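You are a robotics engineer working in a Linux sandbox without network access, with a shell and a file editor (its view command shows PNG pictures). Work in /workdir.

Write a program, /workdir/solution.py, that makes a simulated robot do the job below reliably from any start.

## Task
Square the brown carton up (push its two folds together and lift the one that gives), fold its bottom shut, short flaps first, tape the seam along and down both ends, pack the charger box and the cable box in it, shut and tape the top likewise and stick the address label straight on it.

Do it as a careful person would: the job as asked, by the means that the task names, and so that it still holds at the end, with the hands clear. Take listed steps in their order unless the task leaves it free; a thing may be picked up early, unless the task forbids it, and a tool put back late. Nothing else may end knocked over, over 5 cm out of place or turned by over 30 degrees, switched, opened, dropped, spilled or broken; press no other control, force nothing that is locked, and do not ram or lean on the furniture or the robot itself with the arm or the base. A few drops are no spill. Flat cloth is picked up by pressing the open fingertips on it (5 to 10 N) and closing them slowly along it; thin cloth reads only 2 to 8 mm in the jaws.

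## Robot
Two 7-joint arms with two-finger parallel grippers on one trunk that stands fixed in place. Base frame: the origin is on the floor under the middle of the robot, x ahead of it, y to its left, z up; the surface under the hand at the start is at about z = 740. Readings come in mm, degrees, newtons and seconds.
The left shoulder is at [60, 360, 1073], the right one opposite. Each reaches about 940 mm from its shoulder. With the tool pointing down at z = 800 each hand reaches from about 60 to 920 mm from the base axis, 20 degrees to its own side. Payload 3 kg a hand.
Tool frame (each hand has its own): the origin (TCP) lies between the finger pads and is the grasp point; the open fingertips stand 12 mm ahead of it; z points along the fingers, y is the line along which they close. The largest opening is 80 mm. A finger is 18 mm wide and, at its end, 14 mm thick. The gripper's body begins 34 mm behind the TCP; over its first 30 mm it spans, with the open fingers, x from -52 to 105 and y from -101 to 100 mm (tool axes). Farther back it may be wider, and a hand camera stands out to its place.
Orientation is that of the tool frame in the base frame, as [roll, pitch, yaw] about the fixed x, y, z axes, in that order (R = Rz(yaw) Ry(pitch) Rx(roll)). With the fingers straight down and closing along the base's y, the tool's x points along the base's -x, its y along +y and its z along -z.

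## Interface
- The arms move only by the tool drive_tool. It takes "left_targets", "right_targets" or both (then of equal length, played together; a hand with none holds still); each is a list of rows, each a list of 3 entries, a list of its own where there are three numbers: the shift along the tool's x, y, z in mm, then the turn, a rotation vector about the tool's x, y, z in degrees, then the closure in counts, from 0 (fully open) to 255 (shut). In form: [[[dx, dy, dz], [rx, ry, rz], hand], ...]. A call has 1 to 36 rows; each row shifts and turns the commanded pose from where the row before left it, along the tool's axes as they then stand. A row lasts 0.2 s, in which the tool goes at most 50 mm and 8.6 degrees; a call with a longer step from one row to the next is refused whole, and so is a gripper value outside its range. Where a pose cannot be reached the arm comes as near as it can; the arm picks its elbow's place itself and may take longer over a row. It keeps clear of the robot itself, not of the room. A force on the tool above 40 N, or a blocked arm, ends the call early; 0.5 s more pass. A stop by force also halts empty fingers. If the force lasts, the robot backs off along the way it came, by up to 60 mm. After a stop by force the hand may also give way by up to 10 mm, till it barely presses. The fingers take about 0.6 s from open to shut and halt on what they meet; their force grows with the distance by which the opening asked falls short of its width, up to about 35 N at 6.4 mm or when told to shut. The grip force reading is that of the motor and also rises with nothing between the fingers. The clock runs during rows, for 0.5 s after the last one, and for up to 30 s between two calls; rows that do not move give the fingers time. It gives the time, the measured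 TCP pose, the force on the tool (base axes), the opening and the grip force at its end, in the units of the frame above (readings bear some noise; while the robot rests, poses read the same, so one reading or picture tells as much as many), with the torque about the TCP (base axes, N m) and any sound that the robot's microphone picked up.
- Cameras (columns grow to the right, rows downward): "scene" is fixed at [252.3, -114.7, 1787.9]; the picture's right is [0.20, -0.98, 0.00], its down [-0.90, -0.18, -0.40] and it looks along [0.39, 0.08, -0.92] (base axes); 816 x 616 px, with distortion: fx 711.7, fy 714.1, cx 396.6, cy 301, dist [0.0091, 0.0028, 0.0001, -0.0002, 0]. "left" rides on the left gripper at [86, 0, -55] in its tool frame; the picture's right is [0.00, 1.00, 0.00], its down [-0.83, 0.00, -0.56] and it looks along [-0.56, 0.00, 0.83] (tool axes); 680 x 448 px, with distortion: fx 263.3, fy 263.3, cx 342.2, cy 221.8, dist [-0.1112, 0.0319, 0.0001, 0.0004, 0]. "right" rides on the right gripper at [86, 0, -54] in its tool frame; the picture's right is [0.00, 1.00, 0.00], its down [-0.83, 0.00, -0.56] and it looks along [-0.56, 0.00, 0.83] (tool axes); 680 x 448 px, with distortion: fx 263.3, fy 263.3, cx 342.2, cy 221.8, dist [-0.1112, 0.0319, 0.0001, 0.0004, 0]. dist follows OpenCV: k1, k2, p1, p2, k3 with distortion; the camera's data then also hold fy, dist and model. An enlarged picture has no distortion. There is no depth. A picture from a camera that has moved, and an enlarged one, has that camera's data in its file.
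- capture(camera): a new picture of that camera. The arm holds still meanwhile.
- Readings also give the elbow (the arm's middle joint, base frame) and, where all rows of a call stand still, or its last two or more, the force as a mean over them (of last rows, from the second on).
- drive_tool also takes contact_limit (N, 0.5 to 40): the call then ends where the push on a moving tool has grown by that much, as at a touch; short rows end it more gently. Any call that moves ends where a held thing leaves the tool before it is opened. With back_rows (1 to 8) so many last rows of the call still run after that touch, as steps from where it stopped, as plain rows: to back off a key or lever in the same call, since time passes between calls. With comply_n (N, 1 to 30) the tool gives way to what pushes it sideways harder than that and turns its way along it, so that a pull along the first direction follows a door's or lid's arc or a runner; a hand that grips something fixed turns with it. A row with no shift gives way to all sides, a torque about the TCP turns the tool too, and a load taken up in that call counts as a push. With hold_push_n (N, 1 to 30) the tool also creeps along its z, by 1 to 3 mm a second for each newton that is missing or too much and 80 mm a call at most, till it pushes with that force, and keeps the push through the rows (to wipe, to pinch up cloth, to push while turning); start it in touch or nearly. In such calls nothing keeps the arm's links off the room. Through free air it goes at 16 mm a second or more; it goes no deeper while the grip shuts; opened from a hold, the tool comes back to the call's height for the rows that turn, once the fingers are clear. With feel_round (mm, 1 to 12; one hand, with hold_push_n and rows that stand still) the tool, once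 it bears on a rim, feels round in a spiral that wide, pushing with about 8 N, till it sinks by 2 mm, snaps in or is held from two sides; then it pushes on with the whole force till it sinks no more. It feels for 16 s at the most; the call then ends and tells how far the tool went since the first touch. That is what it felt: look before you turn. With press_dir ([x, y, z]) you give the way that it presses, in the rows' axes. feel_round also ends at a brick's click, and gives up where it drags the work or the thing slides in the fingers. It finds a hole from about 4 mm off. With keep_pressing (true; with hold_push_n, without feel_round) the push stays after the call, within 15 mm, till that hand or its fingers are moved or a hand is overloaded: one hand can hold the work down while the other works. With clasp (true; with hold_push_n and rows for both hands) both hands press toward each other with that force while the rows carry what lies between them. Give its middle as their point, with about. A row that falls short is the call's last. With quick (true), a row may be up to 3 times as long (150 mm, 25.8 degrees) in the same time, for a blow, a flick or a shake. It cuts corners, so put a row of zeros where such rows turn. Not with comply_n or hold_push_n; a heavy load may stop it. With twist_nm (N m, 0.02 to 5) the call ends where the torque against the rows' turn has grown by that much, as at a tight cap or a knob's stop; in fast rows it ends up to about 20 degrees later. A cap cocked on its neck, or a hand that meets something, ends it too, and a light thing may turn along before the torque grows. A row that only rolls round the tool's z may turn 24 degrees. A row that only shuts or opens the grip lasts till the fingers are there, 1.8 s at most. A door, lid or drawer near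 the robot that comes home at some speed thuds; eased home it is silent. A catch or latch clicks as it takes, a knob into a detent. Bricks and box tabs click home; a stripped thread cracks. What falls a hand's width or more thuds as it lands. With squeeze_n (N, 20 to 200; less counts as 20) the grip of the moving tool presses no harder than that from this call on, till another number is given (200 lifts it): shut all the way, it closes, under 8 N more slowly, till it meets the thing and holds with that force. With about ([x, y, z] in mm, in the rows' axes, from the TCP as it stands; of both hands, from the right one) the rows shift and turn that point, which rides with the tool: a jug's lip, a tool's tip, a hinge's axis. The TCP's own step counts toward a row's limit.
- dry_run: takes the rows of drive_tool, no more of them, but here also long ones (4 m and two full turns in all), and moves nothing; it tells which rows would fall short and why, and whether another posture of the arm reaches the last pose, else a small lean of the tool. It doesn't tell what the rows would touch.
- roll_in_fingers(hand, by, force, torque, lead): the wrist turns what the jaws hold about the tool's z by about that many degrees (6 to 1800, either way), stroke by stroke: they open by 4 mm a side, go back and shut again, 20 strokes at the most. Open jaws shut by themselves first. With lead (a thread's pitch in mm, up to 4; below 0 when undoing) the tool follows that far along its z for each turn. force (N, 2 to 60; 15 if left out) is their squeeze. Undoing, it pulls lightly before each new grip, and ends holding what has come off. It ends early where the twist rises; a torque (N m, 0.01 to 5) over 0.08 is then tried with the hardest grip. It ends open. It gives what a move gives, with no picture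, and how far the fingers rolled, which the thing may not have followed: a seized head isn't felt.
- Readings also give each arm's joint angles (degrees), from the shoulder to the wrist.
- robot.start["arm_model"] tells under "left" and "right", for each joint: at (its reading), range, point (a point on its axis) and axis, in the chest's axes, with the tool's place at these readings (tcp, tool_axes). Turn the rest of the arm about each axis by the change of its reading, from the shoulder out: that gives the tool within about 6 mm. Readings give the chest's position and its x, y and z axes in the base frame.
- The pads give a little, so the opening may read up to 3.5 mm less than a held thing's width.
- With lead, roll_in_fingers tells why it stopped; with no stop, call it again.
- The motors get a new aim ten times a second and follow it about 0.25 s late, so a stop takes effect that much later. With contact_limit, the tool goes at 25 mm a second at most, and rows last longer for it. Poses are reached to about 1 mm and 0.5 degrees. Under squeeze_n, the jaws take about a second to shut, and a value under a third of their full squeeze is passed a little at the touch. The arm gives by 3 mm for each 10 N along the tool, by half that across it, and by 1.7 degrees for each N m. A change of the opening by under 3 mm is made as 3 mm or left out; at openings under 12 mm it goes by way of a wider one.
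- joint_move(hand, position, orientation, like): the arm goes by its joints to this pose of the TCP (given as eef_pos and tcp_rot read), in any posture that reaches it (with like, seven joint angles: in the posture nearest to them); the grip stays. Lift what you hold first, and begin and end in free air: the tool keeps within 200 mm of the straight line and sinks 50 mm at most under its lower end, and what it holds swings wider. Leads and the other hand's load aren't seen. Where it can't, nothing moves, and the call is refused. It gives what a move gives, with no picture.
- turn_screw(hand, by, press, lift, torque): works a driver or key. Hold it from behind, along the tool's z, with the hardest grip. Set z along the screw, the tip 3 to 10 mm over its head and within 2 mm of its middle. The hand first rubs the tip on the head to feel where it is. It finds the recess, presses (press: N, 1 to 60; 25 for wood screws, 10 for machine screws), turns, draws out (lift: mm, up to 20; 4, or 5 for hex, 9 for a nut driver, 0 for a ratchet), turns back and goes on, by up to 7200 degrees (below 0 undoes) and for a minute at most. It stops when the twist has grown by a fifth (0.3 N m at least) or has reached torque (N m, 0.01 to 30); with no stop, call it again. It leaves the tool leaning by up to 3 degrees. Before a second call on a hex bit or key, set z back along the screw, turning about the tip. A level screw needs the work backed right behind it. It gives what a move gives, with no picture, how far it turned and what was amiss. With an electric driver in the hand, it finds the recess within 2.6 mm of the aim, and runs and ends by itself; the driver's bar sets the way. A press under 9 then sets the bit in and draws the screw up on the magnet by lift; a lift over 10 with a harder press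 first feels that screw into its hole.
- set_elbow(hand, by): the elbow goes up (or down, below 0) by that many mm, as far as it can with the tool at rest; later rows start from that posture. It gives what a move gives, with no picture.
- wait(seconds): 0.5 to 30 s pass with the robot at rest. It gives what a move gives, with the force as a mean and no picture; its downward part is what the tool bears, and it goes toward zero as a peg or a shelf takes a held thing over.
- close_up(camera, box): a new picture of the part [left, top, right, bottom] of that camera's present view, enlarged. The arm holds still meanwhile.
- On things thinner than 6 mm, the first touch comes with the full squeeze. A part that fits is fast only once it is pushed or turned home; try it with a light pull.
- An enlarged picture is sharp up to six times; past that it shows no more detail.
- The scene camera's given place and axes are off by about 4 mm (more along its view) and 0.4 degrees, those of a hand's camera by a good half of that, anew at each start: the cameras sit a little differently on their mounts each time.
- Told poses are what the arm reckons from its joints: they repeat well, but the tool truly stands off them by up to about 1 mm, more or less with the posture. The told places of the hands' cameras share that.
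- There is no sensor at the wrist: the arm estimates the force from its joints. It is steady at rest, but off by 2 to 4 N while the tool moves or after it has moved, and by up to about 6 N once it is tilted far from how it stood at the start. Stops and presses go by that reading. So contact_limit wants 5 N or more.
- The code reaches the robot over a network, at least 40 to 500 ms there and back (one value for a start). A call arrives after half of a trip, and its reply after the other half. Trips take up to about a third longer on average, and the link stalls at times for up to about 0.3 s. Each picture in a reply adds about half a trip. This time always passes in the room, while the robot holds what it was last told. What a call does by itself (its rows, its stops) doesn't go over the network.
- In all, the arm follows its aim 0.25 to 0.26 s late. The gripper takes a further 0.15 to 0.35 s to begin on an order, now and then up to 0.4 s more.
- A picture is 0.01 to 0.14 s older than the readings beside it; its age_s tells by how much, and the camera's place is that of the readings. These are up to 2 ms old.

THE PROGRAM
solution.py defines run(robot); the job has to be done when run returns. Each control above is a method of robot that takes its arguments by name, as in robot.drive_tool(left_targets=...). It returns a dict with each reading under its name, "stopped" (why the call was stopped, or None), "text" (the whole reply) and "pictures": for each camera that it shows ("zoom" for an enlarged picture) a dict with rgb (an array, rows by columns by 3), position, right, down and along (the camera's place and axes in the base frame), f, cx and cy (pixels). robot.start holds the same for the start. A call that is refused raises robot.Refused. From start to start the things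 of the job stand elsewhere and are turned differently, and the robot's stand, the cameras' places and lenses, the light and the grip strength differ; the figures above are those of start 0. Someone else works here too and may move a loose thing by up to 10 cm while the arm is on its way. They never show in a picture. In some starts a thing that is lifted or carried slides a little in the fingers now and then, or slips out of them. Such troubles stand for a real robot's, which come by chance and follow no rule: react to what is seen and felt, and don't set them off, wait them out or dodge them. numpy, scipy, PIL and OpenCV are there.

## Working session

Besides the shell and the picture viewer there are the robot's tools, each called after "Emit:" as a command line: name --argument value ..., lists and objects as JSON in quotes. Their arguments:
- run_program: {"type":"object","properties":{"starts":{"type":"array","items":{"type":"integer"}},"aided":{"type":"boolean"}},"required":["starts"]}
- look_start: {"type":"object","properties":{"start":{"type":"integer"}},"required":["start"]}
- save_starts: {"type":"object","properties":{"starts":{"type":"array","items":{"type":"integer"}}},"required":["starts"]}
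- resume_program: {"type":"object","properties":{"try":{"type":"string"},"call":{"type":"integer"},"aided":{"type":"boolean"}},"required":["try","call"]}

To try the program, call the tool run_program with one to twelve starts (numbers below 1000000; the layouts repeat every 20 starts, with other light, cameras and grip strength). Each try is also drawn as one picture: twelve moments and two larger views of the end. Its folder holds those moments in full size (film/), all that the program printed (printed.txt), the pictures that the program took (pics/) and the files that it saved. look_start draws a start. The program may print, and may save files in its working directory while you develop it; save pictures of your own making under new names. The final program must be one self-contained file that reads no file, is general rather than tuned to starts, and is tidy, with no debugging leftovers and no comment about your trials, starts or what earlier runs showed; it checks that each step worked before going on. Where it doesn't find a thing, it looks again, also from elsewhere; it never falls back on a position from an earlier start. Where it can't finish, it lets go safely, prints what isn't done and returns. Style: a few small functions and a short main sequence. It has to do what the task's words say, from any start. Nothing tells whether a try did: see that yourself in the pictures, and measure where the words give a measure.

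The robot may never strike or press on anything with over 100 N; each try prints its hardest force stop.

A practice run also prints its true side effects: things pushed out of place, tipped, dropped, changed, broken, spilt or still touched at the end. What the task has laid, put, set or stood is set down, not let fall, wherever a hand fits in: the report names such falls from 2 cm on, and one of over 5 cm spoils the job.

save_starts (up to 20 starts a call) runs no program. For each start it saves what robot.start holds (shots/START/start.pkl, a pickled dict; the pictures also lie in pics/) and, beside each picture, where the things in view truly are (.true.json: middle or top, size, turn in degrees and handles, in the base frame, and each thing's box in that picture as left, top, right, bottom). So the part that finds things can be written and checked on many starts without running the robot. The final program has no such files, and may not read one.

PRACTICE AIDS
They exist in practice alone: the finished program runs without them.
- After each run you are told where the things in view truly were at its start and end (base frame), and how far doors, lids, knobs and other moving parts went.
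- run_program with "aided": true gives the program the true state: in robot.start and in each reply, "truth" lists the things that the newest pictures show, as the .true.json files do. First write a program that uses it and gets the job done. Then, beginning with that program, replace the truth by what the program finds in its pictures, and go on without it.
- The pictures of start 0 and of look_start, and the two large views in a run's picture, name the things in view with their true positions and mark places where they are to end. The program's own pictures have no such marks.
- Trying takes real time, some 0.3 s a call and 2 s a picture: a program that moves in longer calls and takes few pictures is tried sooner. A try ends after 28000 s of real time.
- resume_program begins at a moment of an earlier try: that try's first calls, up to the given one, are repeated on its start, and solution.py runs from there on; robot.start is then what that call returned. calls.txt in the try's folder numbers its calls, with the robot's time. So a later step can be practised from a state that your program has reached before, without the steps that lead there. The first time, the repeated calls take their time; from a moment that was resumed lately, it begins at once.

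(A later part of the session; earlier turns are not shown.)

```bash
cd /workdir/dev; sed -n 1,330p p/3_steps.py
```

```text
# ---------------------------------------------------------------- the two small boxes

def pick_box(arms, hand, name, box, offset, pitch):
    """Takes a box by its top edges, `offset` along it, and lifts it. The camera is on its u side."""
    _, width, height = box_size(name, box)
    grasp = tool_pose(box.at(offset, 0, height - (6 if pitch == 0 else -1)),
                      box.u * sin(pitch) - Z * cos(pitch), box.u)
    arms.fly(gap=min(80, width + 24), **{hand: shifted(grasp, 100 * Z)})
    confirm(arms, hand, name, box)
    if arms.lower(hand, grasp, 40) > 2:
        raise Hitch(f'the fingers do not get round the {name} box')
    arms.jaws(hand, 0)
    arms.put_back[hand] = lambda: set_box_down(arms, hand, grasp)
    if abs(arms.opening(hand) - width) > 6:
        raise Hitch(f'the {name} box is not in the jaws')
    arms.move(step=25, **{hand: shifted(grasp, 90 * Z)})
    return grasp


def set_box_down(arms, hand, pose, above=90.0):
    arms.fly(**{hand: shifted(pose, above * Z)})
    if arms.lower(hand, pose, 30) > 25:
        raise Hitch('something is in the way of the box')
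    arms.jaws(hand, arms.opening(hand) + 17)
    arms.move(step=30, **{hand: shifted(pose, above * Z)})


def grasp_room(box, offset, label):
    """How far the hand's body and camera would stay from the label feeder at this grasp."""
    points = [box.at(offset + side, across) for side in (-19, 19) for across in (-101, -60, 60, 101)]
    points += [box.at(offset + 107), box.at(offset - 52)]
    local = np.array([[(p - label.at(14)) @ label.u, (p - label.at(14)) @ label.v] for p in points])
    return (np.abs(local) - [72, 60]).max(axis=1).min()


def park_box(arms, seen):
    """Moves a box that is still in the way to the left, to the spot that the other one leaves free."""
    choices = [(name, other, spot) for name, other in itertools.permutations(BOXES) for spot in PARKING
               if min(seen[name].distance(place) for place in PARKING) > 0]
    name, _, spot = max(choices, key=lambda choice: seen[choice[1]].distance(choice[2]))
    hand = 'left' if reach('left', seen[name].at()) < 780 else 'right'
    if hand == 'right':
        arms.fly(left=(HOME['left'] + 260 * Y, DOWN))
    box = seen[name] = locate(arms, hand, name, seen[name])
    grasps = [(box.turned(flip), offset) for flip in (0, 180) for offset in (0, -15, 15, -30, 30)]
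    box, offset = max(grasps, key=lambda grasp: min(grasp_room(*grasp, seen['label']), 25)
                      - abs(grasp[1]) / 10 - 12 * grasp[0].u[0])
    grasp = pick_box(arms, hand, name, box, offset, 0)
    set_box_down(arms, hand, tool_pose(spot.at(offset, 0, grasp[0][2] - TABLE), -Z, spot.u))
    confirm(arms, hand, name, spot.shaped(*box.shape))
    seen[name] = spot.shaped(*box.shape)
    arms.home(hand)


def pack_box(arms, seen, name, on=None):
    """Lays a box crosswise in the carton, on its floor or on the other box.

    The hand's body stays above the rim, so a box that has to go deeper is held by one
    end, slanting, and is let go when its other end is down.
    """
    floor = TOP_UP - SHORT_HINGE + CARD / 2 + (box_size(on, seen[on])[2] if on else 0)
    carton = seen['carton'] = locate(arms, 'left', 'open', seen['carton'], TOP_UP)
    if snap(arms, 'left').has_inside(name, seen[name], carton, floor):
        return
    box = seen[name] = locate(arms, 'left', name, seen[name]).facing(180)
    length, _, height = box_size(name, box)
    level = max(floor + height + 2, TOP_UP + SHORT_HINGE - 33)
    lever = length / 2 + 22 if on else length - 10
    slant = next(a for a in range(60) if lever * sin(a) + (height + 2) * cos(a) >= level - floor - 0.01)
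    grasp = pick_box(arms, 'left', name, box, length / 2 - lever, slant + 6)
    arms.move(left=shifted(grasp, 240 * Z))
    set_box_down(arms, 'left', tool_pose(carton.at(0, -10, level), carton.v * sin(6) - Z * cos(6), carton.v), 200)
    if not snap(arms, 'left').has_inside(name, box, carton, floor):
        raise Hitch(f'the {name} box is not in the carton')


# ---------------------------------------------------------------- squaring and turning the carton

def bear_down(arms, hand, force, free=0.0):
    """Lowers a hand in small steps till it presses with about that force, and tells by how much."""
    depth = 0.0
    while arms.lift(hand) - free < force - 3:
        step = min(4, 0.28 * (force + free - arms.lift(hand)))
        depth += step
        if depth > 28:
            raise Hitch('there is nothing to press on')
        arms.move(rest=2, **{hand: shifted(arms.aim[hand], -step * Z)})
    return depth


def slide_path(place, goal, point, camera):
    """The poses of a hand that holds a thing from above, shifts it to the goal and turns it there.

    The hand's camera points `camera` degrees off the thing's long way, or the opposite way.
    """
    turn = np.clip(wrap(goal.yaw - place.yaw), -90, 90)
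    halfway = place.yaw + turn / 2
    camera = 255 + wrap(halfway + camera - 255, 180) - halfway
    places = [place] + [Place(goal.x, goal.y, place.yaw + part) for part in np.linspace(0, turn, 2 + int(abs(turn) / 8))]
    return [tool_pose(spot.at(*point), -Z, heading(spot.yaw + camera)) for spot in places]


def drag(arms, carton, goal, top=7.0, camera=90):
    """Slides the carton over the table under the right hand's open fingertips."""
    start, *path = slide_path(carton, goal, (0, 0, top + 12), camera)
    arms.fly(right=shifted(start, 110 * Z), gap=80)
    arms.move(right=shifted(start, 45 * Z), step=30, rest=1)
    free = arms.lift('right')
    arms.move(right=[shifted(start, height * Z) for height in (25, 12, 5, 0)], rest=1)
    depth = bear_down(arms, 'right', 14, free)
    arms.move(right=[shifted(pose, -depth * Z) for pose in path], step=15, turn=4, rest=1)
    arms.move(right=shifted(path[-1], 110 * Z))


def bring(arms, seen, name, kind, goal, slide):
    """Slides the flat carton or the tape gun till it lies at the goal."""
    for _ in range(7):
        place = seen[name] = locate(arms, 'right', kind, seen[name])
        if place.is_at(goal, 15, 6):
            return place
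        slide(arms, place, goal)
        seen[name] = goal
    raise Hitch(f'the {name} does not follow the fingers')


def check_cameras(arms, seen):
    flat = bring(arms, seen, 'carton', 'flat', FLAT_STATION, drag)
    arms.home('right')
    calibrate(arms, 'left', flat)
    arms.home('left')
    calibrate(arms, 'right', flat)


def square_up(arms, seen):
    """Pushes the two folds together and lifts the right one, far past square, so that it stays."""
    tube = seen['carton'].shape and locate(arms, 'right', 'tube', seen['carton'])
    if not tube or tube.shape[0] < 10:
        seen['carton'] = seen['carton'].shaped()
        flat = bring(arms, seen, 'carton', 'flat', FLAT_STATION, drag)
        tube = Place(*flat.at(-70)[:2], flat.yaw, 2)
    seen['carton'] = tube
    u, edge, first = tube.u, (-9, 0, 12), tube.shape[0]

    def opened(angle, off=0.0, up=0.0):
        """The right hand follows its fold; the left leans back from the rising wall and then gives way."""
        tilt = np.interp(angle, [25, 45], [2, 30])
        push = np.interp(angle, [8, 25, 45, 78, 100, 112], [11, 3, 4, 2, -38, -170]) - off
        rise = np.interp(angle, [20, 35, 82, 95, 112], [1.6, 3, 3, 40, 100]) + 18 * sin(tilt)
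        left = tool_pose(tube.at(push - HALF_LENGTH, 0, rise + up), u * sin(tilt) - Z * cos(tilt), -u, edge)
        push = np.interp(angle, [8, 25, 45, 65, 80, 100, 125], [11, 6, 4, 3.5, 5, 5, 2]) - off
        return left, shifted(on_fold(angle, push), up * Z)

    def on_fold(angle, push):
        hinge = tube.at(HALF_LENGTH, 0, CARD + np.interp(angle, [2, 12], [0.8, 0]))
        return tool_pose(hinge + (2 * HALF_WIDTH - push) * (u * cos(angle) + Z * sin(angle)), -Z, u, edge)

    left, right = opened(first, 23, 120)
    arms.fly(left=left, right=right, gap=50)
    arms.both([opened(first, 23, up) for up in (25, 12, 5, 2, 0)], step=30, rest=1)
    arms.both([opened(first)], step=3, rest=1)
    angles = np.interp(np.arange(1, 41), [0, 8, 16, 24, 32, 40], [2, 16, 45, 80, 110, 133])
    for part in np.split(angles, [24]):
        arms.both([opened(max(angle, first)) for angle in part])
    arms.robot.wait(seconds=8)
    arms.move(right=[on_fold(angle, np.interp(angle, [90, 120], [-4, 0])) for angle in np.linspace(130, 78, 14)])
    arms.both([(shifted(arms.aim['left'], 160 * Z), shifted(arms.aim['right'], 70 * u + 110 * Z))])
    arms.home('left')
    tube = seen['carton'] = locate(arms, 'right', 'tube', tube)
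    if abs(tube.shape[0] - 90) > 15:
        raise Hitch('the carton does not stay square')


def tip_over(arms, start, end, axis, half, outline, rolls, leans, skew=0.0):
    """Clasps the carton between the fingertips of both hands and turns it about `axis`.

    The clasp goes from `start` to above `end`. `outline` holds the carton's corners as seen
    from the clasp; `rolls` and `leans` are the hands' first and last roll and lean.
    """
    def clasp(point, part, gap):
        turn = spin(axis, part * (rolls[1] - rolls[0]))
        lean = np.interp(part, [0, 1], leans)
        turn = turn @ spin(np.cross(axis, Z), skew)
        camera = turn @ spin(axis, rolls[0]) @ Z
        return [tool_pose(point + side * axis * (half + gap + 9 * abs(sin(lean))),
                          -side * turn @ axis * cos(lean) - camera * sin(lean), camera, (0, 0, 12))
                for side in (1, -1)]

    def carried(part, lift):
        point = start + (end - start) * part
        point[2] = TABLE + lift - min((spin(axis, part * (rolls[1] - rolls[0])) @ c)[2] for c in outline)
        return point

    left, right = clasp(start + 130 * Z, 0, 60)
    arms.fly(left=left, right=right, gap=50)
    arms.both([clasp(start, 0, 40), clasp(start, 0, 12)], step=30)
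    arms.both([clasp(start, 0, -6)], step=4, rest=1)
    arms.both([clasp(carried(part, 8), part, -6) for part in np.linspace(0, 1, 1 + abs(rolls[1] - rolls[0]) // 5)])
    arms.both([clasp(carried(1, -1), 1, -6)], step=4, rest=1)
    arms.both([clasp(carried(1, -1), 1, 12)], step=6)
    arms.both([clasp(carried(1, 20), 1, 60), clasp(carried(1, 170), 1, 90)])
    arms.home()


def stand_bottom_up(arms, seen):
    tube = seen['carton'] = locate(arms, 'right', 'tube', seen['carton'])
    skew = 90 - tube.shape[0]
    grip = tube.at(97 * sin(skew) / cos(skew), -15, 100)
    outline = [tube.v * (along + 15) + Z * (up - 100) for along in (-122, 122) for up in (0, 143)]
    end = FLAP_STATION.at() + tube.v * 28
    end += tube.u * ((grip - end) @ tube.u)
    tip_over(arms, grip, end, -tube.u, HALF_LENGTH + CARD, outline, (-30, 60), (15, 15), skew)
    middle = end - tube.v * 28
    seen['carton'] = locate(arms, 'left', 'open', Place(middle[0], middle[1], tube.yaw + 180, 0, 0), BOTTOM_UP)


def turn_over(arms, seen):
    carton = seen['carton'] = locate(arms, 'left', 'shut', seen['carton'], BOTTOM_UP)
    outline = [carton.u * along + Z * (up - 105) for along in (-103, 103) for up in (0, BOTTOM_UP + TOP_UP)]
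    tip_over(arms, carton.at(up=105), carton.at(), carton.v, HALF_WIDTH + CARD, outline, (-180, 0), (-15, 15))
    seen['carton'] = locate(arms, 'left', 'open', Place(carton.x, carton.y, carton.yaw, 0, 0), TOP_UP)


# ---------------------------------------------------------------- flaps

def on_flap(hinge, out, angle, radius, off=0.0):
    """A point `off` outside a flap's inner face; the flap's angle is 0 upright and 90 shut."""
    return hinge + radius * (Z * cos(angle) - out * sin(angle)) + off * (out * cos(angle) + Z * sin(angle))


def fingertip(point, out, tilt, edge):
    """The pose of a hand that leans outward by `tilt`, with an edge of its fingertips on `point`."""
    return tool_pose(point, -out * sin(tilt) - Z * cos(tilt), out * cos(tilt) - Z * sin(tilt), (edge, 0, 12))


def hinges(carton, middle, long):
    """For the left hand and the right: the middle of its flap's hinge, and the way out from there."""
    out, half, up = (carton.v, HALF_WIDTH, LONG_HINGE) if long else (carton.u, HALF_LENGTH, SHORT_HINGE)
    return [(carton.at(up=middle + up) + side * half * out, side * out) for side in (1, -1)]


def spread_flaps(arms, seen, middle, long):
    """Bends two opposite flaps outward, so that they stay out of the way."""
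    carton, far = seen['carton'], -95 if long else -60

    def pair(angle, radius, tilt, off):
        return [fingertip(on_flap(hinge, out, angle, radius, off), out, tilt, 9)
                for hinge, out in hinges(carton, middle, long)]

    left, right = pair(0, 150, 35, 40)
    arms.fly(left=left, right=right, gap=0)
    arms.both([pair(0, 100, 35, -15), pair(0, 50, 35, -22)], step=30)
    arms.both([pair(angle, 50, np.interp(angle, [-90, -20], [5, 35]), np.interp(angle, [-30, 0], [0, -15]))
               for angle in np.linspace(0, far, 9)[1:]] + [pair(far + 35, 60, 5, -5), pair(-30, 170, 5, 0)])
    arms.home()
    expected = carton.shaped(far / 2, 0) if long else carton.shaped(carton.shape[0], far / 2)
    carton = seen['carton'] = locate(arms, 'left', 'open', expected, middle)
    if carton.shape[0 if long else 1] > far / 4:
        raise Hitch('the flaps do not stay open')


def fold_short_flaps(arms, seen, middle):
    """Folds the short flaps in, far past shut, so that they stay shut."""
    carton = seen['carton'] = locate(arms, 'left', 'open', seen['carton'], middle)
    first = min(carton.shape[1], 0) - 12

    def pair(angle, lift=0.0):
        def point(hinge, out):
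            if angle < 0:
                return on_flap(hinge, out, angle, FLAP, CARD) - 20 * Z
            return on_flap(hinge, out, angle, np.interp(angle, [80, 100], [50, 32]), CARD)
        return [fingertip(point(hinge, out) + lift * Z, out, np.interp(angle, [90, 140], [10, 0]),
                          np.interp(angle, [75, 85], [-9, 9])) for hinge, out in hinges(carton, middle, False)]

    left, right = pair(first, 90)
    arms.fly(left=left, right=right, gap=0)
    arms.both([pair(first)], step=30)
    arms.both([pair(angle) for angle in np.r_[np.arange(first + 9, 165, 9.3), 168]], rest=13)
    arms.both([pair(150), pair(120), pair(90, 5), pair(30, 90)])
    arms.home()
    seen['carton'] = locate(arms, 'left', 'open', carton.shaped(carton.shape[0], 90), middle)
    if seen['carton'].shape[1] < 30:
        raise Hitch('the short flaps do not stay shut')


def swing(arms, seen, middle, goal):
    """Pinches a spread long flap with the right hand and slides the carton round to `goal`."""
    carton = locate(arms, 'left', 'open', seen['carton'], middle)
    arms.home('left')
    hinge, out = hinges(carton, middle, True)[1]
    point = on_flap(hinge, out, carton.shape[0], 54, CARD / 2)
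    up = on_flap(0, out, carton.shape[0], 1)
    grasp = tool_pose(point, -up, -carton.u)
    arms.fly(right=tool_pose(point + 120 * Z, -Z, -carton.u), gap=50)
    arms.move(right=[shifted(grasp, 30 * up + 8 * Z), grasp], step=25)
    arms.jaws('right', 0)
    if not 1 < arms.opening('right') < 7:
        raise Hitch('the flap is not in the jaws')
    turn = wrap(goal.yaw - carton.yaw)
    arms.move(rest=1, right=[(carton.at(up=1) + (goal.at() - carton.at()) * part
                              + spin(Z, turn * part) @ (point - carton.at()), spin(Z, turn * part) @ grasp[1])
                             for part in np.linspace(0, 1, 14)[1:]])
    arms.jaws('right', 50)
    point, axes = arms.aim['right']
    arms.move(right=(point - 30 * axes[:, 2] + 8 * Z, axes))
    arms.fly(right=tool_pose(point + 120 * Z, -Z, axes[:, 0]))
    arms.home('right')
    seen['carton'] = locate(arms, 'left', 'open', Place(goal.x, goal.y, goal.yaw, *carton.shape), middle)
    if not seen['carton'].is_at(goal, 22, 8):
        raise Hitch('the carton did not follow the hand')


def on_top(carton, middle, along, across, up, side=1):
    """The pose of a fingertip on the shut flaps, the hand leaning far out to its side."""
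    return fingertip(carton.at(along, across, middle + TOP_UP + up), side * carton.v, 55, 9)


def fold_long_flaps(arms, carton, middle):
    """Shuts the long flaps and leaves the left hand pressing on the seam."""
    first = min(carton.shape[0], 20) - 12

    def pair(angle, gap=0.0, lift=0.0):
        poses = []
        for (hinge, out), last in zip(hinges(carton, middle, True), (48, 34)):
            hinge = hinge + HOLD * carton.u
            point = (on_flap(hinge, out, angle, FLAP, CARD) - 20 * Z if angle < 0 else
                     on_flap(hinge, out, angle, np.interp(angle, [0, 40, 90], [51, 49, last]), CARD))
            poses.append(fingertip(point + gap * out + lift * Z, out, np.interp(angle, [0, 80], [0, 55]),
                                   np.interp(angle, [40, 65], [-9, 9])))
```

```bash
cd /workdir/dev; sed -n 330,600p p/3_steps.py; cat p/4_main.py p/5_dev.py
```

```text
                                   np.interp(angle, [40, 65], [-9, 9])))
        return poses

    left, right = pair(first, 15, 100)
    arms.fly(left=left, right=right, gap=0)
    arms.both([pair(first, 15)], step=30)
    arms.both([pair(angle) for angle in np.linspace(first, 92, 16)])
    arms.move(left=[on_top(carton, middle, HOLD, across, up) for across, up in ((22, 2), (-6, 2), (-6, -7))],
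              right=on_top(carton, middle, HOLD, -36, -3, -1), step=8, rest=1)
    arms.move(right=[on_top(carton, middle, HOLD, -50, 20, -1), on_top(carton, middle, HOLD, -140, 130, -1)])
    bear_down(arms, 'left', 21)
    arms.home('right')


# ---------------------------------------------------------------- tape

def gun_grasp(gun, up=0.0):
    return tool_pose(gun.at(*GUN_GRIP) + up * Z, -Z, -gun.u)


def gun_rising(angle):
    """The hand's pose as the gun stands up on its nose: held level, it would sag in the jaws."""
    nose, turn = GUN_STATION.at(*GUN_NOSE), spin(heading(GUN_STATION.yaw + 25), angle)
    point, axes = gun_grasp(GUN_STATION, 2)
    return nose + turn @ (point - nose), turn @ axes


def grip_gun(arms, gun, grasp, squeeze):
    arms.fly(right=shifted(grasp, 150 * Z), gap=70)
    confirm(arms, 'right', 'gun', gun)
    if arms.lower('right', grasp, 50) > 2:
        raise Hitch('the fingers do not get round the tape gun')
    arms.jaws('right', 0, squeeze_n=squeeze)
    arms.put_back['right'] = lambda: None
    if abs(arms.opening('right') - 22) > 4:
        arms.jaws('right', 70)
        raise Hitch('the tape gun is not in the jaws')


def take_gun(arms, seen):
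    """Grips the lying gun. Where it lay is kept as its "gun rest" for as long as it is away from there."""
    gun = seen['gun'] = locate(arms, 'right', 'gun', seen['gun'])
    if gun.tipped():
        raise Hitch('the tape gun lies upside down')
    grip_gun(arms, gun, gun_grasp(gun), 30)
    seen.setdefault('gun rest', gun)
    arms.put_back['right'] = lambda: lower_gun(arms, seen)
    return gun


def raise_gun(arms, seen):
    """Takes the gun, stands it up and tells how far it has sagged in the jaws, in degrees."""
    gun = take_gun(arms, seen)
    level = handle_angle(arms)
    arms.move(right=[gun_grasp(gun, 2), gun_grasp(GUN_STATION, 2)], step=20, turn=5)
    seen['gun'] = GUN_STATION
    arms.move(right=[gun_rising(angle) for angle in range(5, 71, 5)] + [shifted(gun_rising(70), 35 * Z)], step=25)
    return handle_angle(arms) - level


def lower_gun(arms, seen):
    arms.move(right=shifted(gun_rising(70), 45 * Z), step=35, turn=6)
    arms.move(right=[shifted(gun_rising(70), 25 * Z), shifted(gun_rising(66), 8 * Z)]
              + [gun_rising(angle) for angle in range(60, -1, -5)], step=25)
    return_gun(arms, seen)


def return_gun(arms, seen):
    """Slides the held gun back to where it lay."""
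    rest = seen['gun rest']
    arms.move(right=[gun_grasp(rest, 2), gun_grasp(rest)], step=20, turn=5)
    arms.jaws('right', 70)
    arms.move(right=gun_grasp(rest, 150))
    confirm(arms, 'right', 'gun', rest)
    seen['gun'] = seen.pop('gun rest')
    arms.home('right')


def slide_gun(arms, gun, goal):
    start, *path = slide_path(gun, goal, (-90, GUN_GRIP[1] * (-1 if gun.tipped() else 1), GUN_GRIP[2]), 0)
    grip_gun(arms, gun, start, 30)
    arms.move(right=[shifted(pose, 2 * Z) for pose in path], step=20, turn=5)
    arms.jaws('right', 70)
    arms.move(right=shifted(path[-1], 150 * Z))


def flip_gun(arms, gun):
    """Lifts the upside-down gun lightly by the end of its handle, so that it swings nose down, and lays it over."""
    length = 278.0
    nose = gun.at(length - 128, -GUN_GRIP[1], 0)

    def swung(angle, pull, lean, way):
        """The hand's pose when the gun stands on its nose at that angle, with the camera toward the nose or away."""
        point = nose + gun.u * (pull - length * cos(angle)) + Z * (length * sin(angle) + GUN_GRIP[2] * cos(angle))
        return tool_pose(point, gun.u * sin(lean) - Z * cos(lean), way * gun.u)

    grip_gun(arms, gun, swung(0, 0, 0, 1), 20)
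    arms.move(right=[swung(angle, -angle / 2, 0, 1) for angle in range(5, 76, 5)], step=25)
    arms.move(right=shifted(swung(90, -100, 0, 1), 30 * Z), step=20)
    arms.fly(right=shifted(swung(90, -60, 0, -1), 30 * Z))
    arms.move(right=shifted(swung(90, -60, 50, -1), 30 * Z), turn=5)
    arms.move(right=[swung(angle, np.interp(angle, [0, 60, 85], [-30, 10, -10]), angle * 50 / 85, -1)
                     for angle in range(85, -1, -5)], step=20, rest=1)
    arms.jaws('right', 70)
    arms.move(right=shifted(arms.aim['right'], 150 * Z))


def recover_gun(arms, seen, middle):
    """Gets a gun that has slipped out of the hand back to where it lay, the right way up."""
    gun = look(arms, 'right', 'gun', Place(620, -280, 0), farther=200)
    if not gun or gun.distance(seen['carton']) < 290:
        slide_carton(arms, seen, middle, SIDING)
    seen['gun'] = gun or GUN_STATION
    gun = bring(arms, seen, 'gun', 'gun', GUN_STATION, slide_gun)
    if gun.tipped():
        flip_gun(arms, gun)
    take_gun(arms, seen)
    return_gun(arms, seen)


def slide_carton(arms, seen, middle, goal):
    """Drags the carton by its shut or half shut flaps, unless it stands at the goal already."""
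    for _ in range(4):
        kind = 'open' if seen['carton'].shape else 'shut'
        carton = seen['carton'] = locate(arms, 'left', kind, seen['carton'], middle)
        if carton.is_at(goal, 27, 10):
            return carton
        if carton.shape and carton.shape[0] < 0:
            swing(arms, seen, middle, goal)
            continue
        arms.home('left')
        drag(arms, carton, goal, middle + TOP_UP, 0)
        arms.home('right')
        seen['carton'] = goal.shaped(*carton.shape)
    raise Hitch('the carton does not follow the fingers')


def roller_pose(carton, top, along, down, face, tilt, gap=0.0, wind=0.0):
    """The hand's pose that sets the gun's roller `gap` off the carton.

    `face` is the angle of the surface's normal: 0 on the far wall, 90 on top, 180 on the
    near wall. `tilt` is the angle from the way of travel along the top up to the gun's handle.
    Turning the hand on by `wind` pries the jaws apart, which presses the roller on like a spring.
    """
    normal = carton.u * cos(face) + Z * sin(face)
    roller = carton.at(along, 0, top - down) + normal * (ROLLER_RADIUS + gap)
    point, axes = tool_pose(roller, carton.v, Z * sin(tilt) - carton.u * cos(tilt), ROLLER)
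    return point, spin(carton.v, wind) @ axes


def lay_tape(arms, carton, middle, sag):
    """Rolls one strip up the far wall, along the seam and down the near wall, and cuts it."""
    top, end = middle + TOP_UP - 0.5, HALF_LENGTH + CARD
    far, upright, near, wind = 114, 92, 33, 11
    track = Place(*carton.at(0, ROLLER[0] * sin(sag))[:2], carton.yaw)

    def roll(*poses, step=10, aside=itertools.repeat(0)):
        arms.move(right=[shifted(roller_pose(track, top, *pose), -off * track.v) for pose, off in zip(poses, aside)],
                  step=step, turn=6, rest=2)

    def hold(*spots):
        arms.move(left=[on_top(carton, middle, *spot) for spot in spots], step=15, rest=1)
        bear_down(arms, 'left', 23)

    arms.heard = ''
    roll(*[(end, 48, 0, tilt, 18) for tilt in (40, 65, 90, far, far)], step=30, aside=(380, 300, 220, 140, 0))
    roll((end, 48, 0, far, -2), (end, 48, 0, far, -2, wind), (end, 14, 0, far, -2, wind), step=6)
    if 'rip' not in arms.heard:
        raise Hitch('the tape does not stick')
    roll((end, 14, 0, far, 0), (end, 10, 0, far, 6), (end, 0, 45, 108, 14), (end - 12, 0, 90, upright, 16))
    free = arms.lift('right')
    roll((end - 12, 0, 90, upright, 4), step=4)
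    gap = 4 - bear_down(arms, 'right', 13, free)
    roll((HOLD + 103, 0, 90, upright, gap))
    hold((HOLD, -6, 15), (HOLD, 50, 15), (-10, 52, 12), (-10, 52, -7))
    roll((8 - end, 0, 90, upright, gap))
    roll(*[(8 - end, 0, 90, tilt, gap + 2) for tilt in np.linspace(upright, near, 11)])
    hold((-10, 52, 12), (40, -4, 12), (40, -4, -7))
    roll((-end, 0, 100, near, 4), (-end, 0, 135, near, 10), (-end, 28, 180, near, 8))
    roll((-end, 28, 180, near, -2), (-end, 28, 180, near, -2, -wind), (-end, 57, 180, near, -2, -wind), step=6)
    roll((-end, 57, 180, 55, -2, -wind), (-end, 57, 180, 55, 0))
    roll((-end, 57, 180, 55, 20), (-end, -50, 180, 65, 40), (60, -10, 90, 85), step=30, aside=(0, 0, 200))
    arms.move(left=[on_top(carton, middle, 40, -4, 25), on_top(carton, middle, 40, 160, 150)])


def shut_and_tape(arms, seen, middle):
    """Shuts the long flaps and tapes them while the left hand holds them down, then looks at the tape."""
    if 'gun rest' in seen:
        recover_gun(arms, seen, middle)
    carton = slide_carton(arms, seen, middle, TAPE_STATION)
    if carton.shape:
        seen['carton'] = carton.shaped(50, 90)
        fold_long_flaps(arms, carton, middle)
        sag = raise_gun(arms, seen)
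        if abs(sag) > 9:
            raise Hitch('the tape gun has slipped in the jaws')
        bear_down(arms, 'left', 21)
        lay_tape(arms, carton, middle, sag)
        seen['carton'] = carton.shaped()
        lower_gun(arms, seen)
        carton = seen['carton'] = locate(arms, 'left', 'shut', seen['carton'], middle)
    if tape_gaps(arms, carton, middle):
        seen['carton'] = carton.shaped(90, 90)
        raise Hitch('the tape does not cover the seam and both ends')
    arms.home('left')


# ---------------------------------------------------------------- label

def pick_label(arms, seen):
    """Pinches the end that stands out from the feeder, bending it up about its crease."""
    label = seen['label'] = locate(arms, 'left', 'label', seen['label'])
    fingers = label.u * cos(40) - Z * sin(40)
    crease = label.at(LABEL_TAB - LABEL_LENGTH / 2, 0, FEEDER_HEIGHT + 1)
    grasp = tool_pose(crease - 32 * fingers, fingers, label.v)
    back = shifted(grasp, -25 * label.u)
    arms.fly(left=shifted(back, 130 * Z), gap=66)
    arms.move(left=shifted(back, 30 * Z))
    arms.move(left=[back, grasp], step=10)
    arms.jaws('left', 0)
    arms.move(left=[shifted(grasp, 25 * Z - 15 * label.u), shifted(grasp, 170 * Z - 50 * label.u)], step=15)


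def stick_label(arms, seen):
    """Lays the label along the seam while the right hand holds the carton, and presses it down."""
    carton, top = slide_carton(arms, seen, TOP_UP, LABEL_STATION), 2 * TOP_UP
    arms.home('left')
    arms.fly(right=on_top(carton, TOP_UP, 70, -70, 90, -1), gap=0)
    arms.move(right=[on_top(carton, TOP_UP, 70, -55, up, -1) for up in (15, 5, -4)], step=25)
    pick_label(arms, seen)

    def lay(along, up, slope):
        fingers = carton.u * cos(slope) - Z * sin(slope)
        return tool_pose(carton.at(along - LABEL_LENGTH / 2, ASIDE, top + up) - 32 * fingers, fingers, carton.v)

    arms.fly(left=lay(66, 130, 42), step=30)
    arms.move(left=lay(66, 70, 42), step=20, rest=2)
    arms.move(left=[lay(64, 55, 44), lay(48, 30, 55), lay(38, 0, 62)], step=5, rest=2)
    arms.jaws('left', 14)
    arms.move(left=[lay(14, 3, 62), lay(0, 3, 62)], step=4)
    arms.move(left=lay(0, 60, 62))
    arms.move(right=[on_top(carton, TOP_UP, 70, -60, 25, -1), on_top(carton, TOP_UP, 70, -170, 150, -1)])

    def press(along, up):
        return tool_pose(carton.at(along, ASIDE, top + up), -Z, -carton.u, (0, 0, 12))

    arms.fly(left=press(45, 40), gap=36)
    arms.move(left=[press(along, up) for along in (45, 22, 0, -22, -45) for up in (10, 1, -3.5, -3.5, 10)], step=12)
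    arms.move(left=press(-45, 150))
    arms.home('right')
    label = look(arms, 'left', 'label', carton, top - FEEDER_HEIGHT)
    arms.home('left')
    if not label or label.distance(carton) > 45 or abs(wrap(label.yaw - carton.yaw, 180)) > 8:
        raise Hitch('the label does not lie straight on the carton')


# ---------------------------------------------------------------- the job

def attempt(arms, step, *details):
    """Does a step and tells whether it worked; after a hitch the hands draw back and it starts over."""
    for _ in range(5):
        try:
            step(arms, *details)
            return True
        except (Hitch, arms.robot.Refused) as hitch:
            print(f'{step.__name__}: {hitch}')
            arms.withdraw()
    return False


JOB = [
    ('finding the things', survey),
    ('moving one box out of the way', park_box),
    ('moving the other box out of the way', park_box),
    ('setting up the cameras', check_cameras),
    ('squaring the carton', square_up),
    ('standing it bottom up', stand_bottom_up),
    ('opening the long bottom flaps', spread_flaps, BOTTOM_UP, True),
    ('folding the short bottom flaps', fold_short_flaps, BOTTOM_UP),
    ('turning it for the tape', swing, BOTTOM_UP, TAPE_STATION),
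    ('shutting and taping the bottom', shut_and_tape, BOTTOM_UP),
    ('turning the carton over', turn_over),
    ('opening the long top flaps', spread_flaps, TOP_UP, True),
    ('turning it for packing', swing, TOP_UP, FLAP_STATION),
    ('opening the short top flaps', spread_flaps, TOP_UP, False),
    ('packing the charger box', pack_box, 'charger'),
    ('packing the cable box', pack_box, 'cable', 'charger'),
    ('folding the short top flaps', fold_short_flaps, TOP_UP),
    ('turning it for the tape again', swing, TOP_UP, TAPE_STATION),
    ('shutting and taping the top', shut_and_tape, TOP_UP),
    ('sticking the label on', stick_label)]


def run(robot):
    arms, seen = Arms(robot), {}
    for number, (_, step, *details) in enumerate(JOB):
        if not attempt(arms, step, seen, *details):
            print('Not done: ' + ', '.join(name for name, *_ in JOB[number:]) + '.')
            return
    print('The carton is packed, taped and labelled.')


# ---- DEV
import pickle, sys, traceback
LOG = open('log.txt', 'w')
def log(*a): print(*a, file=LOG, flush=True)
def num(arms): return arms.robot._n - 1 + BASE
TRUTH = {}
def track(arms, r):
    for t in r.get('truth') or []:
        if isinstance(t, dict) and t.get('name') in ('charger box', 'cable box', 'red tape gun', 'address label', 'brown carton') and 'centre' in t:
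            p = np.array(t['centre']); old = TRUTH.get(t['name'])
            if old is None or np.linalg.norm(p - old[0]) > (3 if 'carton' in t['name'] else 12) or abs(wrap(t.get('yaw', 0) - old[1])) > (2 if 'carton' in t['name'] else 8):
                log('   truth', t['name'], p.round().tolist(), t.get('yaw'), {k: v for k, v in t.items() if k in ('tilt',)} or ''); TRUTH[t['name']] = p, t.get('yaw', 0)
def snap(arms, hand):
    r = arms.robot.capture(camera=hand); picture = r['pictures'][hand]; track(arms, r)
    arms.shot = dict(pic=picture, offset=arms.pose(hand)[1] @ arms.camera_offset[hand], truth=r.get('truth'))
    pickle.dump(arms.shot, open(f'look_{num(arms):03d}.pkl', 'wb'))
    return View(picture, arms.shot['offset'])
def look(arms, hand, kind, guess, middle=0.0, farther=0.0, side=0):
    _, up, distance, slant = KINDS[kind]
    arms.fly(**{hand: view_pose(hand, guess.at(up=up + middle), distance + farther, slant, side)})
    v = snap(arms, hand); p = v.find(kind, guess, middle); n = num(arms)
    pickle.dump(dict(arms.shot, kind=kind, shape=guess.shape, yaw=guess.yaw, middle=middle, found=p and (p.x, p.y, p.yaw, *p.shape)), open(f'look_{n:03d}.pkl', 'wb'))
    log(f"@{n} t{arms.reply['clock']:.0f} {hand[0]} {kind}", 'NONE' if not p else ','.join(f'{a:.0f}' for a in (p.x, p.y, wrap(p.yaw), *p.shape)) + f' iou {_match(v, kind, p, middle):.2f}')
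    return p
_match = View.match
def logged(f, name):
    def g(*a, **k):
        r = f(*a, **k); log(' ', name, *[x for x in a if isinstance(x, str)], '->', np.round(r, 2) if isinstance(r, float) else r); return r
    return g
View.match, View.has_inside = logged(View.match, 'match'), logged(View.has_inside, 'inside')
tape_gaps, raise_gun, bear_down, Arms.lower = logged(tape_gaps, 'gaps'), logged(raise_gun, 'sag'), logged(bear_down, 'bear'), logged(Arms.lower, 'lower')
_cal = calibrate
def calibrate(arms, hand, flat):
    _cal(arms, hand, flat); log('  cal', hand, arms.camera_offset[hand].round(1))
_withdraw = Arms.withdraw
def withdraw(self):
    e = sys.exc_info()[1]
    log('HITCH', [f'{s.name}:{s.lineno}' for s in traceback.extract_tb(e.__traceback__)][1:4] if e else '', e); _withdraw(self)
Arms.withdraw = withdraw
_drive = Arms.drive
def drive(self, rows, order):
    try:
        return _drive(self, rows, order)
    finally:
        f = [s for s in traceback.extract_stack() if s.name not in ('drive', 'move', 'both', 'fly', 'jaws', 'home', 'roll', 'g', 'lower', 'hold')][-1]
        r = self.reply
        print(f"#{num(self)} t{r['clock']:.0f} {f.name}:{f.lineno}", *[f"{h[0].upper()}{np.round(r[h + '_eef_pos']).astype(int).tolist()} F{np.round(r[h + '_force']).astype(int).tolist()} T{np.round(r[h + '_torque'], 1).tolist()} o{r[h + '_opening']:.1f} g{r[h + '_grip_force']:.0f} q{np.round(r[h + '_joint angles']).astype(int).tolist()}".replace(', ', ',') for h in (HANDS if f.name == 'lay_tape' else rows)],
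              *[l for l in r['text'].split('\n') if l.startswith(('heard', 'stopped')) or 'short by' in l], file=LOG, flush=True)
        track(self, r)
Arms.drive = drive
BASE, STATE, STOP = 0, None, 99
def run(robot):
    arms, first, seen = Arms(robot), 0, {}
    if STATE:
        import base64
        first, seen, aim, arms.gap, arms.camera_offset, extra = pickle.loads(base64.b64decode(STATE))
        seen = {k: Place(*v) for k, v in seen.items()}; arms.aim.update(aim)
        if extra.get('withdraw'): _withdraw(arms)
    track(arms, robot.start)
    for i, (name, step, *details) in list(enumerate(JOB))[first:STOP + 1]:
        pickle.dump((i, {k: (p.x, p.y, p.yaw, *p.shape) for k, p in seen.items()}, arms.aim, arms.gap, arms.camera_offset, {}), open(f'state_{num(arms):03d}.pkl', 'wb'))
        log(f'== {i} {name} @{num(arms)}')
        if i == STOP: break
        if not attempt(arms, step, seen, *details):
            log('GAVE UP', name); print('GAVE UP', name); return
    log('DONE'); print('DONE')
```

```bash
cd /workdir/runs; grep -n -E "sag|HITCH|rip|gaps" 057_start1*/log.txt | sed -E 's/ T\[[^]]*\]//g; s/ q\[[^]]*\]//g' | cut -c1-200; cat ../dev/t7.py ../dev/looks.py
```

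```text
057_start107/log.txt:29:HITCH ['park_box:591', 'confirm:489'] the "cable" thing is no longer where it was
057_start107/log.txt:44:HITCH ['park_box:585', 'locate:483'] nothing of the kind "cable" is to be seen
057_start107/log.txt:59:HITCH ['park_box:585', 'locate:483'] nothing of the kind "cable" is to be seen
057_start107/log.txt:74:HITCH ['park_box:585', 'locate:483'] nothing of the kind "cable" is to be seen
057_start107/log.txt:89:HITCH ['park_box:585', 'locate:483'] nothing of the kind "cable" is to be seen
057_start108/log.txt:154:#119 t269 grip_gun:897 R[610,-541,917] F[0,0,0] o70.3 g0
057_start108/log.txt:156:#121 t272 grip_gun:899 R[610,-541,817] F[1,0,0] o70.3 g0
057_start108/log.txt:157:#122 t274 grip_gun:899 R[610,-541,767] F[1,0,1] o70.3 g0
057_start108/log.txt:159:#123 t276 grip_gun:901 R[610,-541,767] F[-2,1,5] o22.0 g31
057_start108/log.txt:164:  sag -> 0.12
057_start108/log.txt:168:#129 t293 lay_tape:1035 L[471,-26,927] F[-5,1,23] o0.0 g22 R[745,-68,1056] F[5,-1,-4] o24.7 g31 heard: rip, rip
057_start108/log.txt:175:#133 t302 bear_down:628 R[656,-52,1111] F[0,0,7] o22.0 g31 heard: rip
057_start108/log.txt:178:#135 t305 lay_tape:1042 L[472,-25,927] F[-3,0,22] o0.0 g23 R[614,-46,1111] F[2,0,12] o22.0 g31 heard: rip
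057_start108/log.txt:182:#137 t312 lay_tape:1044 L[526,25,927] F[-5,3,21] o0.0 g23 R[474,-24,1111] F[2,-1,9] o22.0 g31 heard: rip, rip, rip
057_start108/log.txt:191:#142 t328 lay_tape:1048 L[567,-38,927] F[-4,1,20] o0.0 g23 R[277,6,986] F[-5,2,-1] o25.1 g31 heard: rip, rip
057_start108/log.txt:211:#155 t359 tape_gaps:533 L[404,-9,1030] F[0,1,2] o0.0 g23
057_start108/log.txt:212:#157 t364 tape_gaps:533 L[663,-70,1029] F[-2,1,1] o0.0 g23
057_start108/log.txt:213:  gaps -> 0
057_start108/log.txt:357:#270 t606 grip_gun:897 R[614,-534,917] F[0,0,-1] o69.5 g0
057_start108/log.txt:359:#272 t608 grip_gun:899 R[614,-535,818] F[0,0,0] o69.5 g0
057_start108/log.txt:360:#273 t611 grip_gun:899 R[614,-535,768] F[1,0,0] o69.5 g0
057_start108/log.txt:362:#274 t614 grip_gun:901 R[614,-535,768] F[0,0,0] o22.0 g31
057_start108/log.txt:367:  sag -> 0.3
057_start108/log.txt:371:#280 t631 lay_tape:1035 L[469,-27,858] F[-4,2,19] o0.0 g24 R[743,-63,989] F[5,-2,-5] o24.7 g31 heard: rip, rip
057_start108/log.txt:378:#284 t639 bear_down:628 R[655,-50,1043] F[-1,-1,6] o22.0 g31 heard: rip
057_start108/log.txt:381:#286 t642 lay_tape:1042 L[470,-26,858] F[-2,2,17] o0.0 g24 R[612,-44,1043] F[2,-1,7] o22.0 g31 heard: rip
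057_start108/log.txt:387:#290 t652 lay_tape:1044 L[522,26,858] F[-3,0,22] o0.0 g24 R[472,-26,1043] F[1,-2,9] o22.0 g31 heard: rip, rip, rip
057_start108/log.txt:397:#296 t669 lay_tape:1048 L[565,-36,858] F[-3,2,23] o0.0 g24 R[274,-1,920] F[-8,1,-1] o25.5 g31 heard: rip, rip, snap, rip
057_start108/log.txt:399:#297 t672 lay_tape:1049 L[565,-36,858] F[-3,1,22] o0.0 g24 R[333,-9,962] F[0,0,-3] o24.3 g31 heard: rip, snap
057_start108/log.txt:417:#309 t700 tape_gaps:533 L[397,-4,963] F[-2,1,2] o0.0 g24
057_start108/log.txt:418:#311 t706 tape_gaps:533 L[658,-55,963] F[-2,0,0] o0.0 g24
057_start108/log.txt:419:  gaps -> 0
057_start109/log.txt:152:#120 t280 grip_gun:897 R[613,-501,917] F[-1,0,-1] o70.0 g0
057_start109/log.txt:154:#122 t282 grip_gun:899 R[612,-501,817] F[0,-1,0] o70.0 g0
057_start109/log.txt:155:#123 t285 grip_gun:899 R[613,-501,767] F[0,0,0] o70.0 g0
057_start109/log.txt:157:#124 t287 grip_gun:901 R[612,-501,768] F[0,-1,-1] o22.1 g26
057_start109/log.txt:162:  sag -> 5.62
057_start109/log.txt:168:HITCH ['shut_and_tape:1066', 'lay_tape:1037'] the tape does not stick
057_start109/log.txt:197:#154 t361 grip_gun:897 R[619,-498,918] F[0,-1,-1] o70.0 g0
057_start109/log.txt:199:#156 t363 grip_gun:899 R[618,-497,818] F[-1,-1,-2] o70.0 g0
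057_start109/log.txt:200:#157 t366 grip_gun:899 R[618,-498,768] F[-2,-3,-1] o70.0 g0
057_start109/log.txt:202:#158 t368 grip_gun:901 R[619,-497,768] F[-3,-2,-2] o21.9 g26
057_start109/log.txt:207:  sag -> 5.44
057_start109/log.txt:213:HITCH ['shut_and_tape:1066', 'lay_tape:1037'] the tape does not stick
057_start109/log.txt:244:#191 t445 grip_gun:897 R[623,-496,918] F[-1,-1,-1] o69.8 g0
057_start109/log.txt:246:#193 t447 grip_gun:899 R[623,-496,817] F[0,-1,-1] o69.8 g0
057_start109/log.txt:247:#194 t449 grip_gun:899 R[623,-495,767] F[0,-1,-1] o69.8 g0
057_start109/log.txt:249:#195 t452 grip_gun:901 R[623,-496,767] F[-1,-1,2] o21.9 g26
057_start109/log.txt:254:  sag -> 4.98
057_start109/log.txt:260:HITCH ['shut_and_tape:1066', 'lay_tape:1037'] the tape does not stick
057_start109/log.txt:290:#226 t527 grip_gun:897 R[627,-493,919] F[-1,-1,0] o69.8 g0
057_start109/log.txt:292:#228 t529 grip_gun:899 R[626,-493,818] F[-1,-1,-1] o69.8 g0
057_start109/log.txt:293:#229 t532 grip_gun:899 R[627,-492,768] F[-1,-1,-1] o69.8 g0
057_start109/log.txt:295:#230 t534 grip_gun:901 R[626,-493,768] F[-2,-2,-2] o22.1 g27
057_start109/log.txt:300:  sag -> 5.63
057_start109/log.txt:306:HITCH ['shut_and_tape:1066', 'lay_tape:1037'] the tape does not stick
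057_start109/log.txt:336:#262 t609 grip_gun:897 R[631,-491,917] F[-1,-1,0] o69.6 g0
057_start109/log.txt:338:#264 t611 grip_gun:899 R[630,-491,817] F[-1,0,-1] o69.6 g0
057_start109/log.txt:339:#265 t613 grip_gun:899 R[631,-491,767] F[-2,-2,0] o69.6 g0
057_start109/log.txt:341:#266 t616 grip_gun:901 R[630,-492,767] F[-2,-2,0] o21.9 g26
057_start109/log.txt:346:  sag -> 4.82
057_start109/log.txt:352:HITCH ['shut_and_tape:1066', 'lay_tape:1037'] the tape does not stick
057_start110/log.txt:22:HITCH ['park_box:590', 'set_box_down:562', 'fly:213'] stopped in row 8 (left hand): the held thing left the tool; the commanded pose is now the measured one
057_start110/log.txt:207:#160 t376 grip_gun:897 R[535,-473,917] F[-1,-1,0] o70.2 g0
057_start110/log.txt:209:#162 t378 grip_gun:899 R[535,-473,816] F[0,-2,-1] o70.2 g0
057_start110/log.txt:210:#163 t380 grip_gun:899 R[535,-473,767] F[0,-1,0] o70.2 g0
057_start110/log.txt:212:#164 t383 grip_gun:901 R[535,-472,767] F[1,-1,-1] o21.9 g30
057_start110/log.txt:217:  sag -> 0.04
057_start110/log.txt:221:#170 t400 lay_tape:1035 L[471,-24,927] F[-4,2,22] o0.0 g24 R[744,-69,1056] F[4,-1,-6] o25.0 g30 heard: rip, rip
057_start110/log.txt:228:#174 t409 bear_down:628 R[655,-53,1111] F[0,0,2] o21.9 g30 heard: rip
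057_start110/log.txt:231:#176 t413 lay_tape:1042 L[471,-24,927] F[-1,2,22] o0.0 g24 R[614,-46,1111] F[1,-2,6] o21.9 g30 heard: rip
057_start110/log.txt:237:#180 t423 lay_tape:1044 L[525,27,927] F[0,-1,22] o0.0 g23 R[473,-23,1111] F[0,0,3] o21.9 g30 heard: rip, rip, rip
057_start110/log.txt:247:#186 t440 lay_tape:1048 L[566,-36,926] F[0,2,23] o0.0 g24 R[278,9,987] F[-7,1,-3] o25.9 g30 heard: rip
057_start110/log.txt:256:HITCH ['shut_and_tape:1068', 'lower_gun:930', 'move:178'] stopped in row 4 (right hand): the held thing left the tool; the commanded pose is now the measured one
057_start110/log.txt:291:HITCH ['shut_and_tape:1057', 'recover_gun:982', 'bring:659'] the right hand cannot reach
057_start110/log.txt:309:HITCH ['shut_and_tape:1057', 'recover_gun:982', 'bring:659'] the right hand cannot reach
057_start110/log.txt:327:HITCH ['shut_and_tape:1057', 'recover_gun:982', 'bring:659'] the right hand cannot reach
057_start110/log.txt:345:HITCH ['shut_and_tape:1057', 'recover_gun:982', 'bring:659'] the right hand cannot reach
057_start111/log.txt:36:HITCH ['park_box:589', 'pick_box:550', 'confirm:489'] the "cable" thing is no longer where it was
057_start111/log.txt:45:HITCH ['park_box:589', 'pick_box:550', 'confirm:489'] the "cable" thing is no longer where it was
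057_start111/log.txt:54:HITCH ['park_box:589', 'pick_box:550', 'confirm:489'] the "cable" thing is no longer where it was
057_start111/log.txt:63:HITCH ['park_box:589', 'pick_box:550', 'confirm:489'] the "cable" thing is no longer where it was
057_start111/log.txt:72:HITCH ['park_box:589', 'pick_box:550', 'confirm:489'] the "cable" thing is no longer where it was
057_start112/log.txt:157:#126 t292 grip_gun:897 R[491,-594,917] F[2,-2,0] o70.0 g0
057_start112/log.txt:159:#128 t294 grip_gun:899 R[490,-594,817] F[0,0,1] o70.0 g0
057_start112/log.txt:160:#129 t297 grip_gun:899 R[491,-594,767] F[3,0,1] o70.0 g0
057_start112/log.txt:162:#130 t300 grip_gun:901 R[490,-593,767] F[1,1,1] o22.0 g24
057_start112/log.txt:167:  sag -> 1.59
057_start112/log.txt:171:#136 t318 lay_tape:1035 L[468,-27,926] F[-3,0,19] o0.0 g23 R[742,-74,1056] F[4,-1,-2] o25.2 g25 heard: rip, rip
057_start112/log.txt:176:#139 t325 bear_down:628 R[654,-59,1114] F[0,0,7] o22.0 g26 heard: rip
057_start112/log.txt:180:#141 t328 lay_tape:1042 L[469,-27,926] F[-1,0,17] o0.0 g23 R[612,-52,1113] F[1,0,14] o22.0 g26 heard: rip
057_start112/log.txt:185:#144 t337 lay_tape:1044 L[523,24,927] F[-1,-2,23] o0.0 g24 R[472,-29,1113] F[1,0,14] o22.0 g25 heard: rip, rip, rip
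057_start112/log.txt:194:#149 t352 lay_tape:1048 L[563,-39,926] F[1,1,20] o0.0 g23 R[276,3,987] F[-6,1,-1] o24.8 g26 heard: rip
057_start112/log.txt:214:#162 t384 tape_gaps:533 L[405,0,1030] F[0,1,0] o0.0 g23
057_start112/log.txt:215:#164 t389 tape_gaps:533 L[662,-74,1030] F[-1,-1,-1] o0.0 g23
057_start112/log.txt:216:  gaps -> 0
057_start112/log.txt:359:#276 t633 grip_gun:897 R[501,-589,917] F[1,1,1] o70.0 g0
057_start112/log.txt:361:#278 t635 grip_gun:899 R[502,-590,817] F[1,1,2] o70.0 g0
057_start112/log.txt:362:#279 t638 grip_gun:899 R[501,-590,767] F[1,1,2] o70.0 g0
057_start112/log.txt:364:#280 t641 grip_gun:901 R[501,-590,767] F[2,2,2] o22.0 g25
057_start112/log.txt:369:  sag -> 1.69
057_start112/log.txt:373:#286 t658 lay_tape:1035 L[467,-28,858] F[-2,0,19] o0.0 g32 R[738,-68,988] F[4,0,-3] o24.8 g27 heard: rip, rip
057_start112/log.txt:381:#291 t668 bear_down:628 R[650,-56,1042] F[0,0,6] o22.0 g23 heard: rip
057_start112/log.txt:384:#293 t672 lay_tape:1042 L[468,-28,857] F[0,0,17] o0.0 g32 R[607,-50,1041] F[-1,1,8] o22.0 g23 heard: rip
057_start112/log.txt:390:#297 t682 lay_tape:1044 L[520,24,858] F[-2,1,23] o0.0 g32 R[466,-32,1041] F[0,1,10] o22.0 g23 heard: rip, rip, rip
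057_start112/log.txt:401:#304 t700 lay_tape:1048 L[563,-39,857] F[-1,1,23] o0.0 g32 R[269,-8,919] F[-6,2,-3] o25.9 g26 heard: rip, snap, rip
057_start112/log.txt:420:#317 t735 tape_gaps:533 L[390,-5,963] F[0,-1,1] o0.0 g32
057_start112/log.txt:421:#319 t741 tape_gaps:533 L[652,-62,963] F[-2,0,1] o0.0 g32
057_start112/log.txt:422:  gaps -> 0
from vtest import *
ims=[]
for f in sys.argv[1:]:
    r,n=f.split(':'); d=pickle.load(open(glob.glob(f'/workdir/runs/{r}*/look_{int(n):03d}.pkl')[0],'rb')); v=View(d['pic'],d['offset'])
    im=overlay(d['pic'],v,[])
    for c,col in (('orange',(0,255,0)),('red',(255,255,0)),('blue',(255,0,255))): cv2.drawContours(im,cv2.findContours(v.masks[c].astype('u1'),cv2.RETR_LIST,cv2.CHAIN_APPROX_NONE)[0],-1,col,1)
    cv2.putText(im,f,(3,14),0,.5,(0,255,255)); ims.append(im)
ims+=[0*ims[0]]*(len(ims)%2)
cv2.imwrite('/workdir/pics/m.png',np.vstack([np.hstack(ims[i:i+2]) for i in range(0,len(ims),2)]))
from vtest import *
ims=[]
for f in sys.argv[1:]:
    r,n=f.split(':'); d=pickle.load(open(glob.glob(f'/workdir/runs/{r}*/look_{int(n):03d}.pkl')[0],'rb')); v=View(d['pic'],d['offset']); p=v.find(d['kind'],Place(0,0,d.get('yaw',7),*d['shape']),d['middle'])
    im=overlay(d['pic'],v,[(p,d['kind'],d['middle'])] if p else []).copy(); cv2.putText(im,f,(3,14),0,.5,(0,255,255)); ims.append(im)
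    print(f,d['kind'],p and np.round([p.x,p.y,wrap(p.yaw),*p.shape]))
k=min(2,len(ims)); ims+=[0*ims[0]]*(-len(ims)%k)
cv2.imwrite('/workdir/pics/m.png',np.vstack([np.hstack(ims[i:i+k]) for i in range(0,len(ims),k)]))
```

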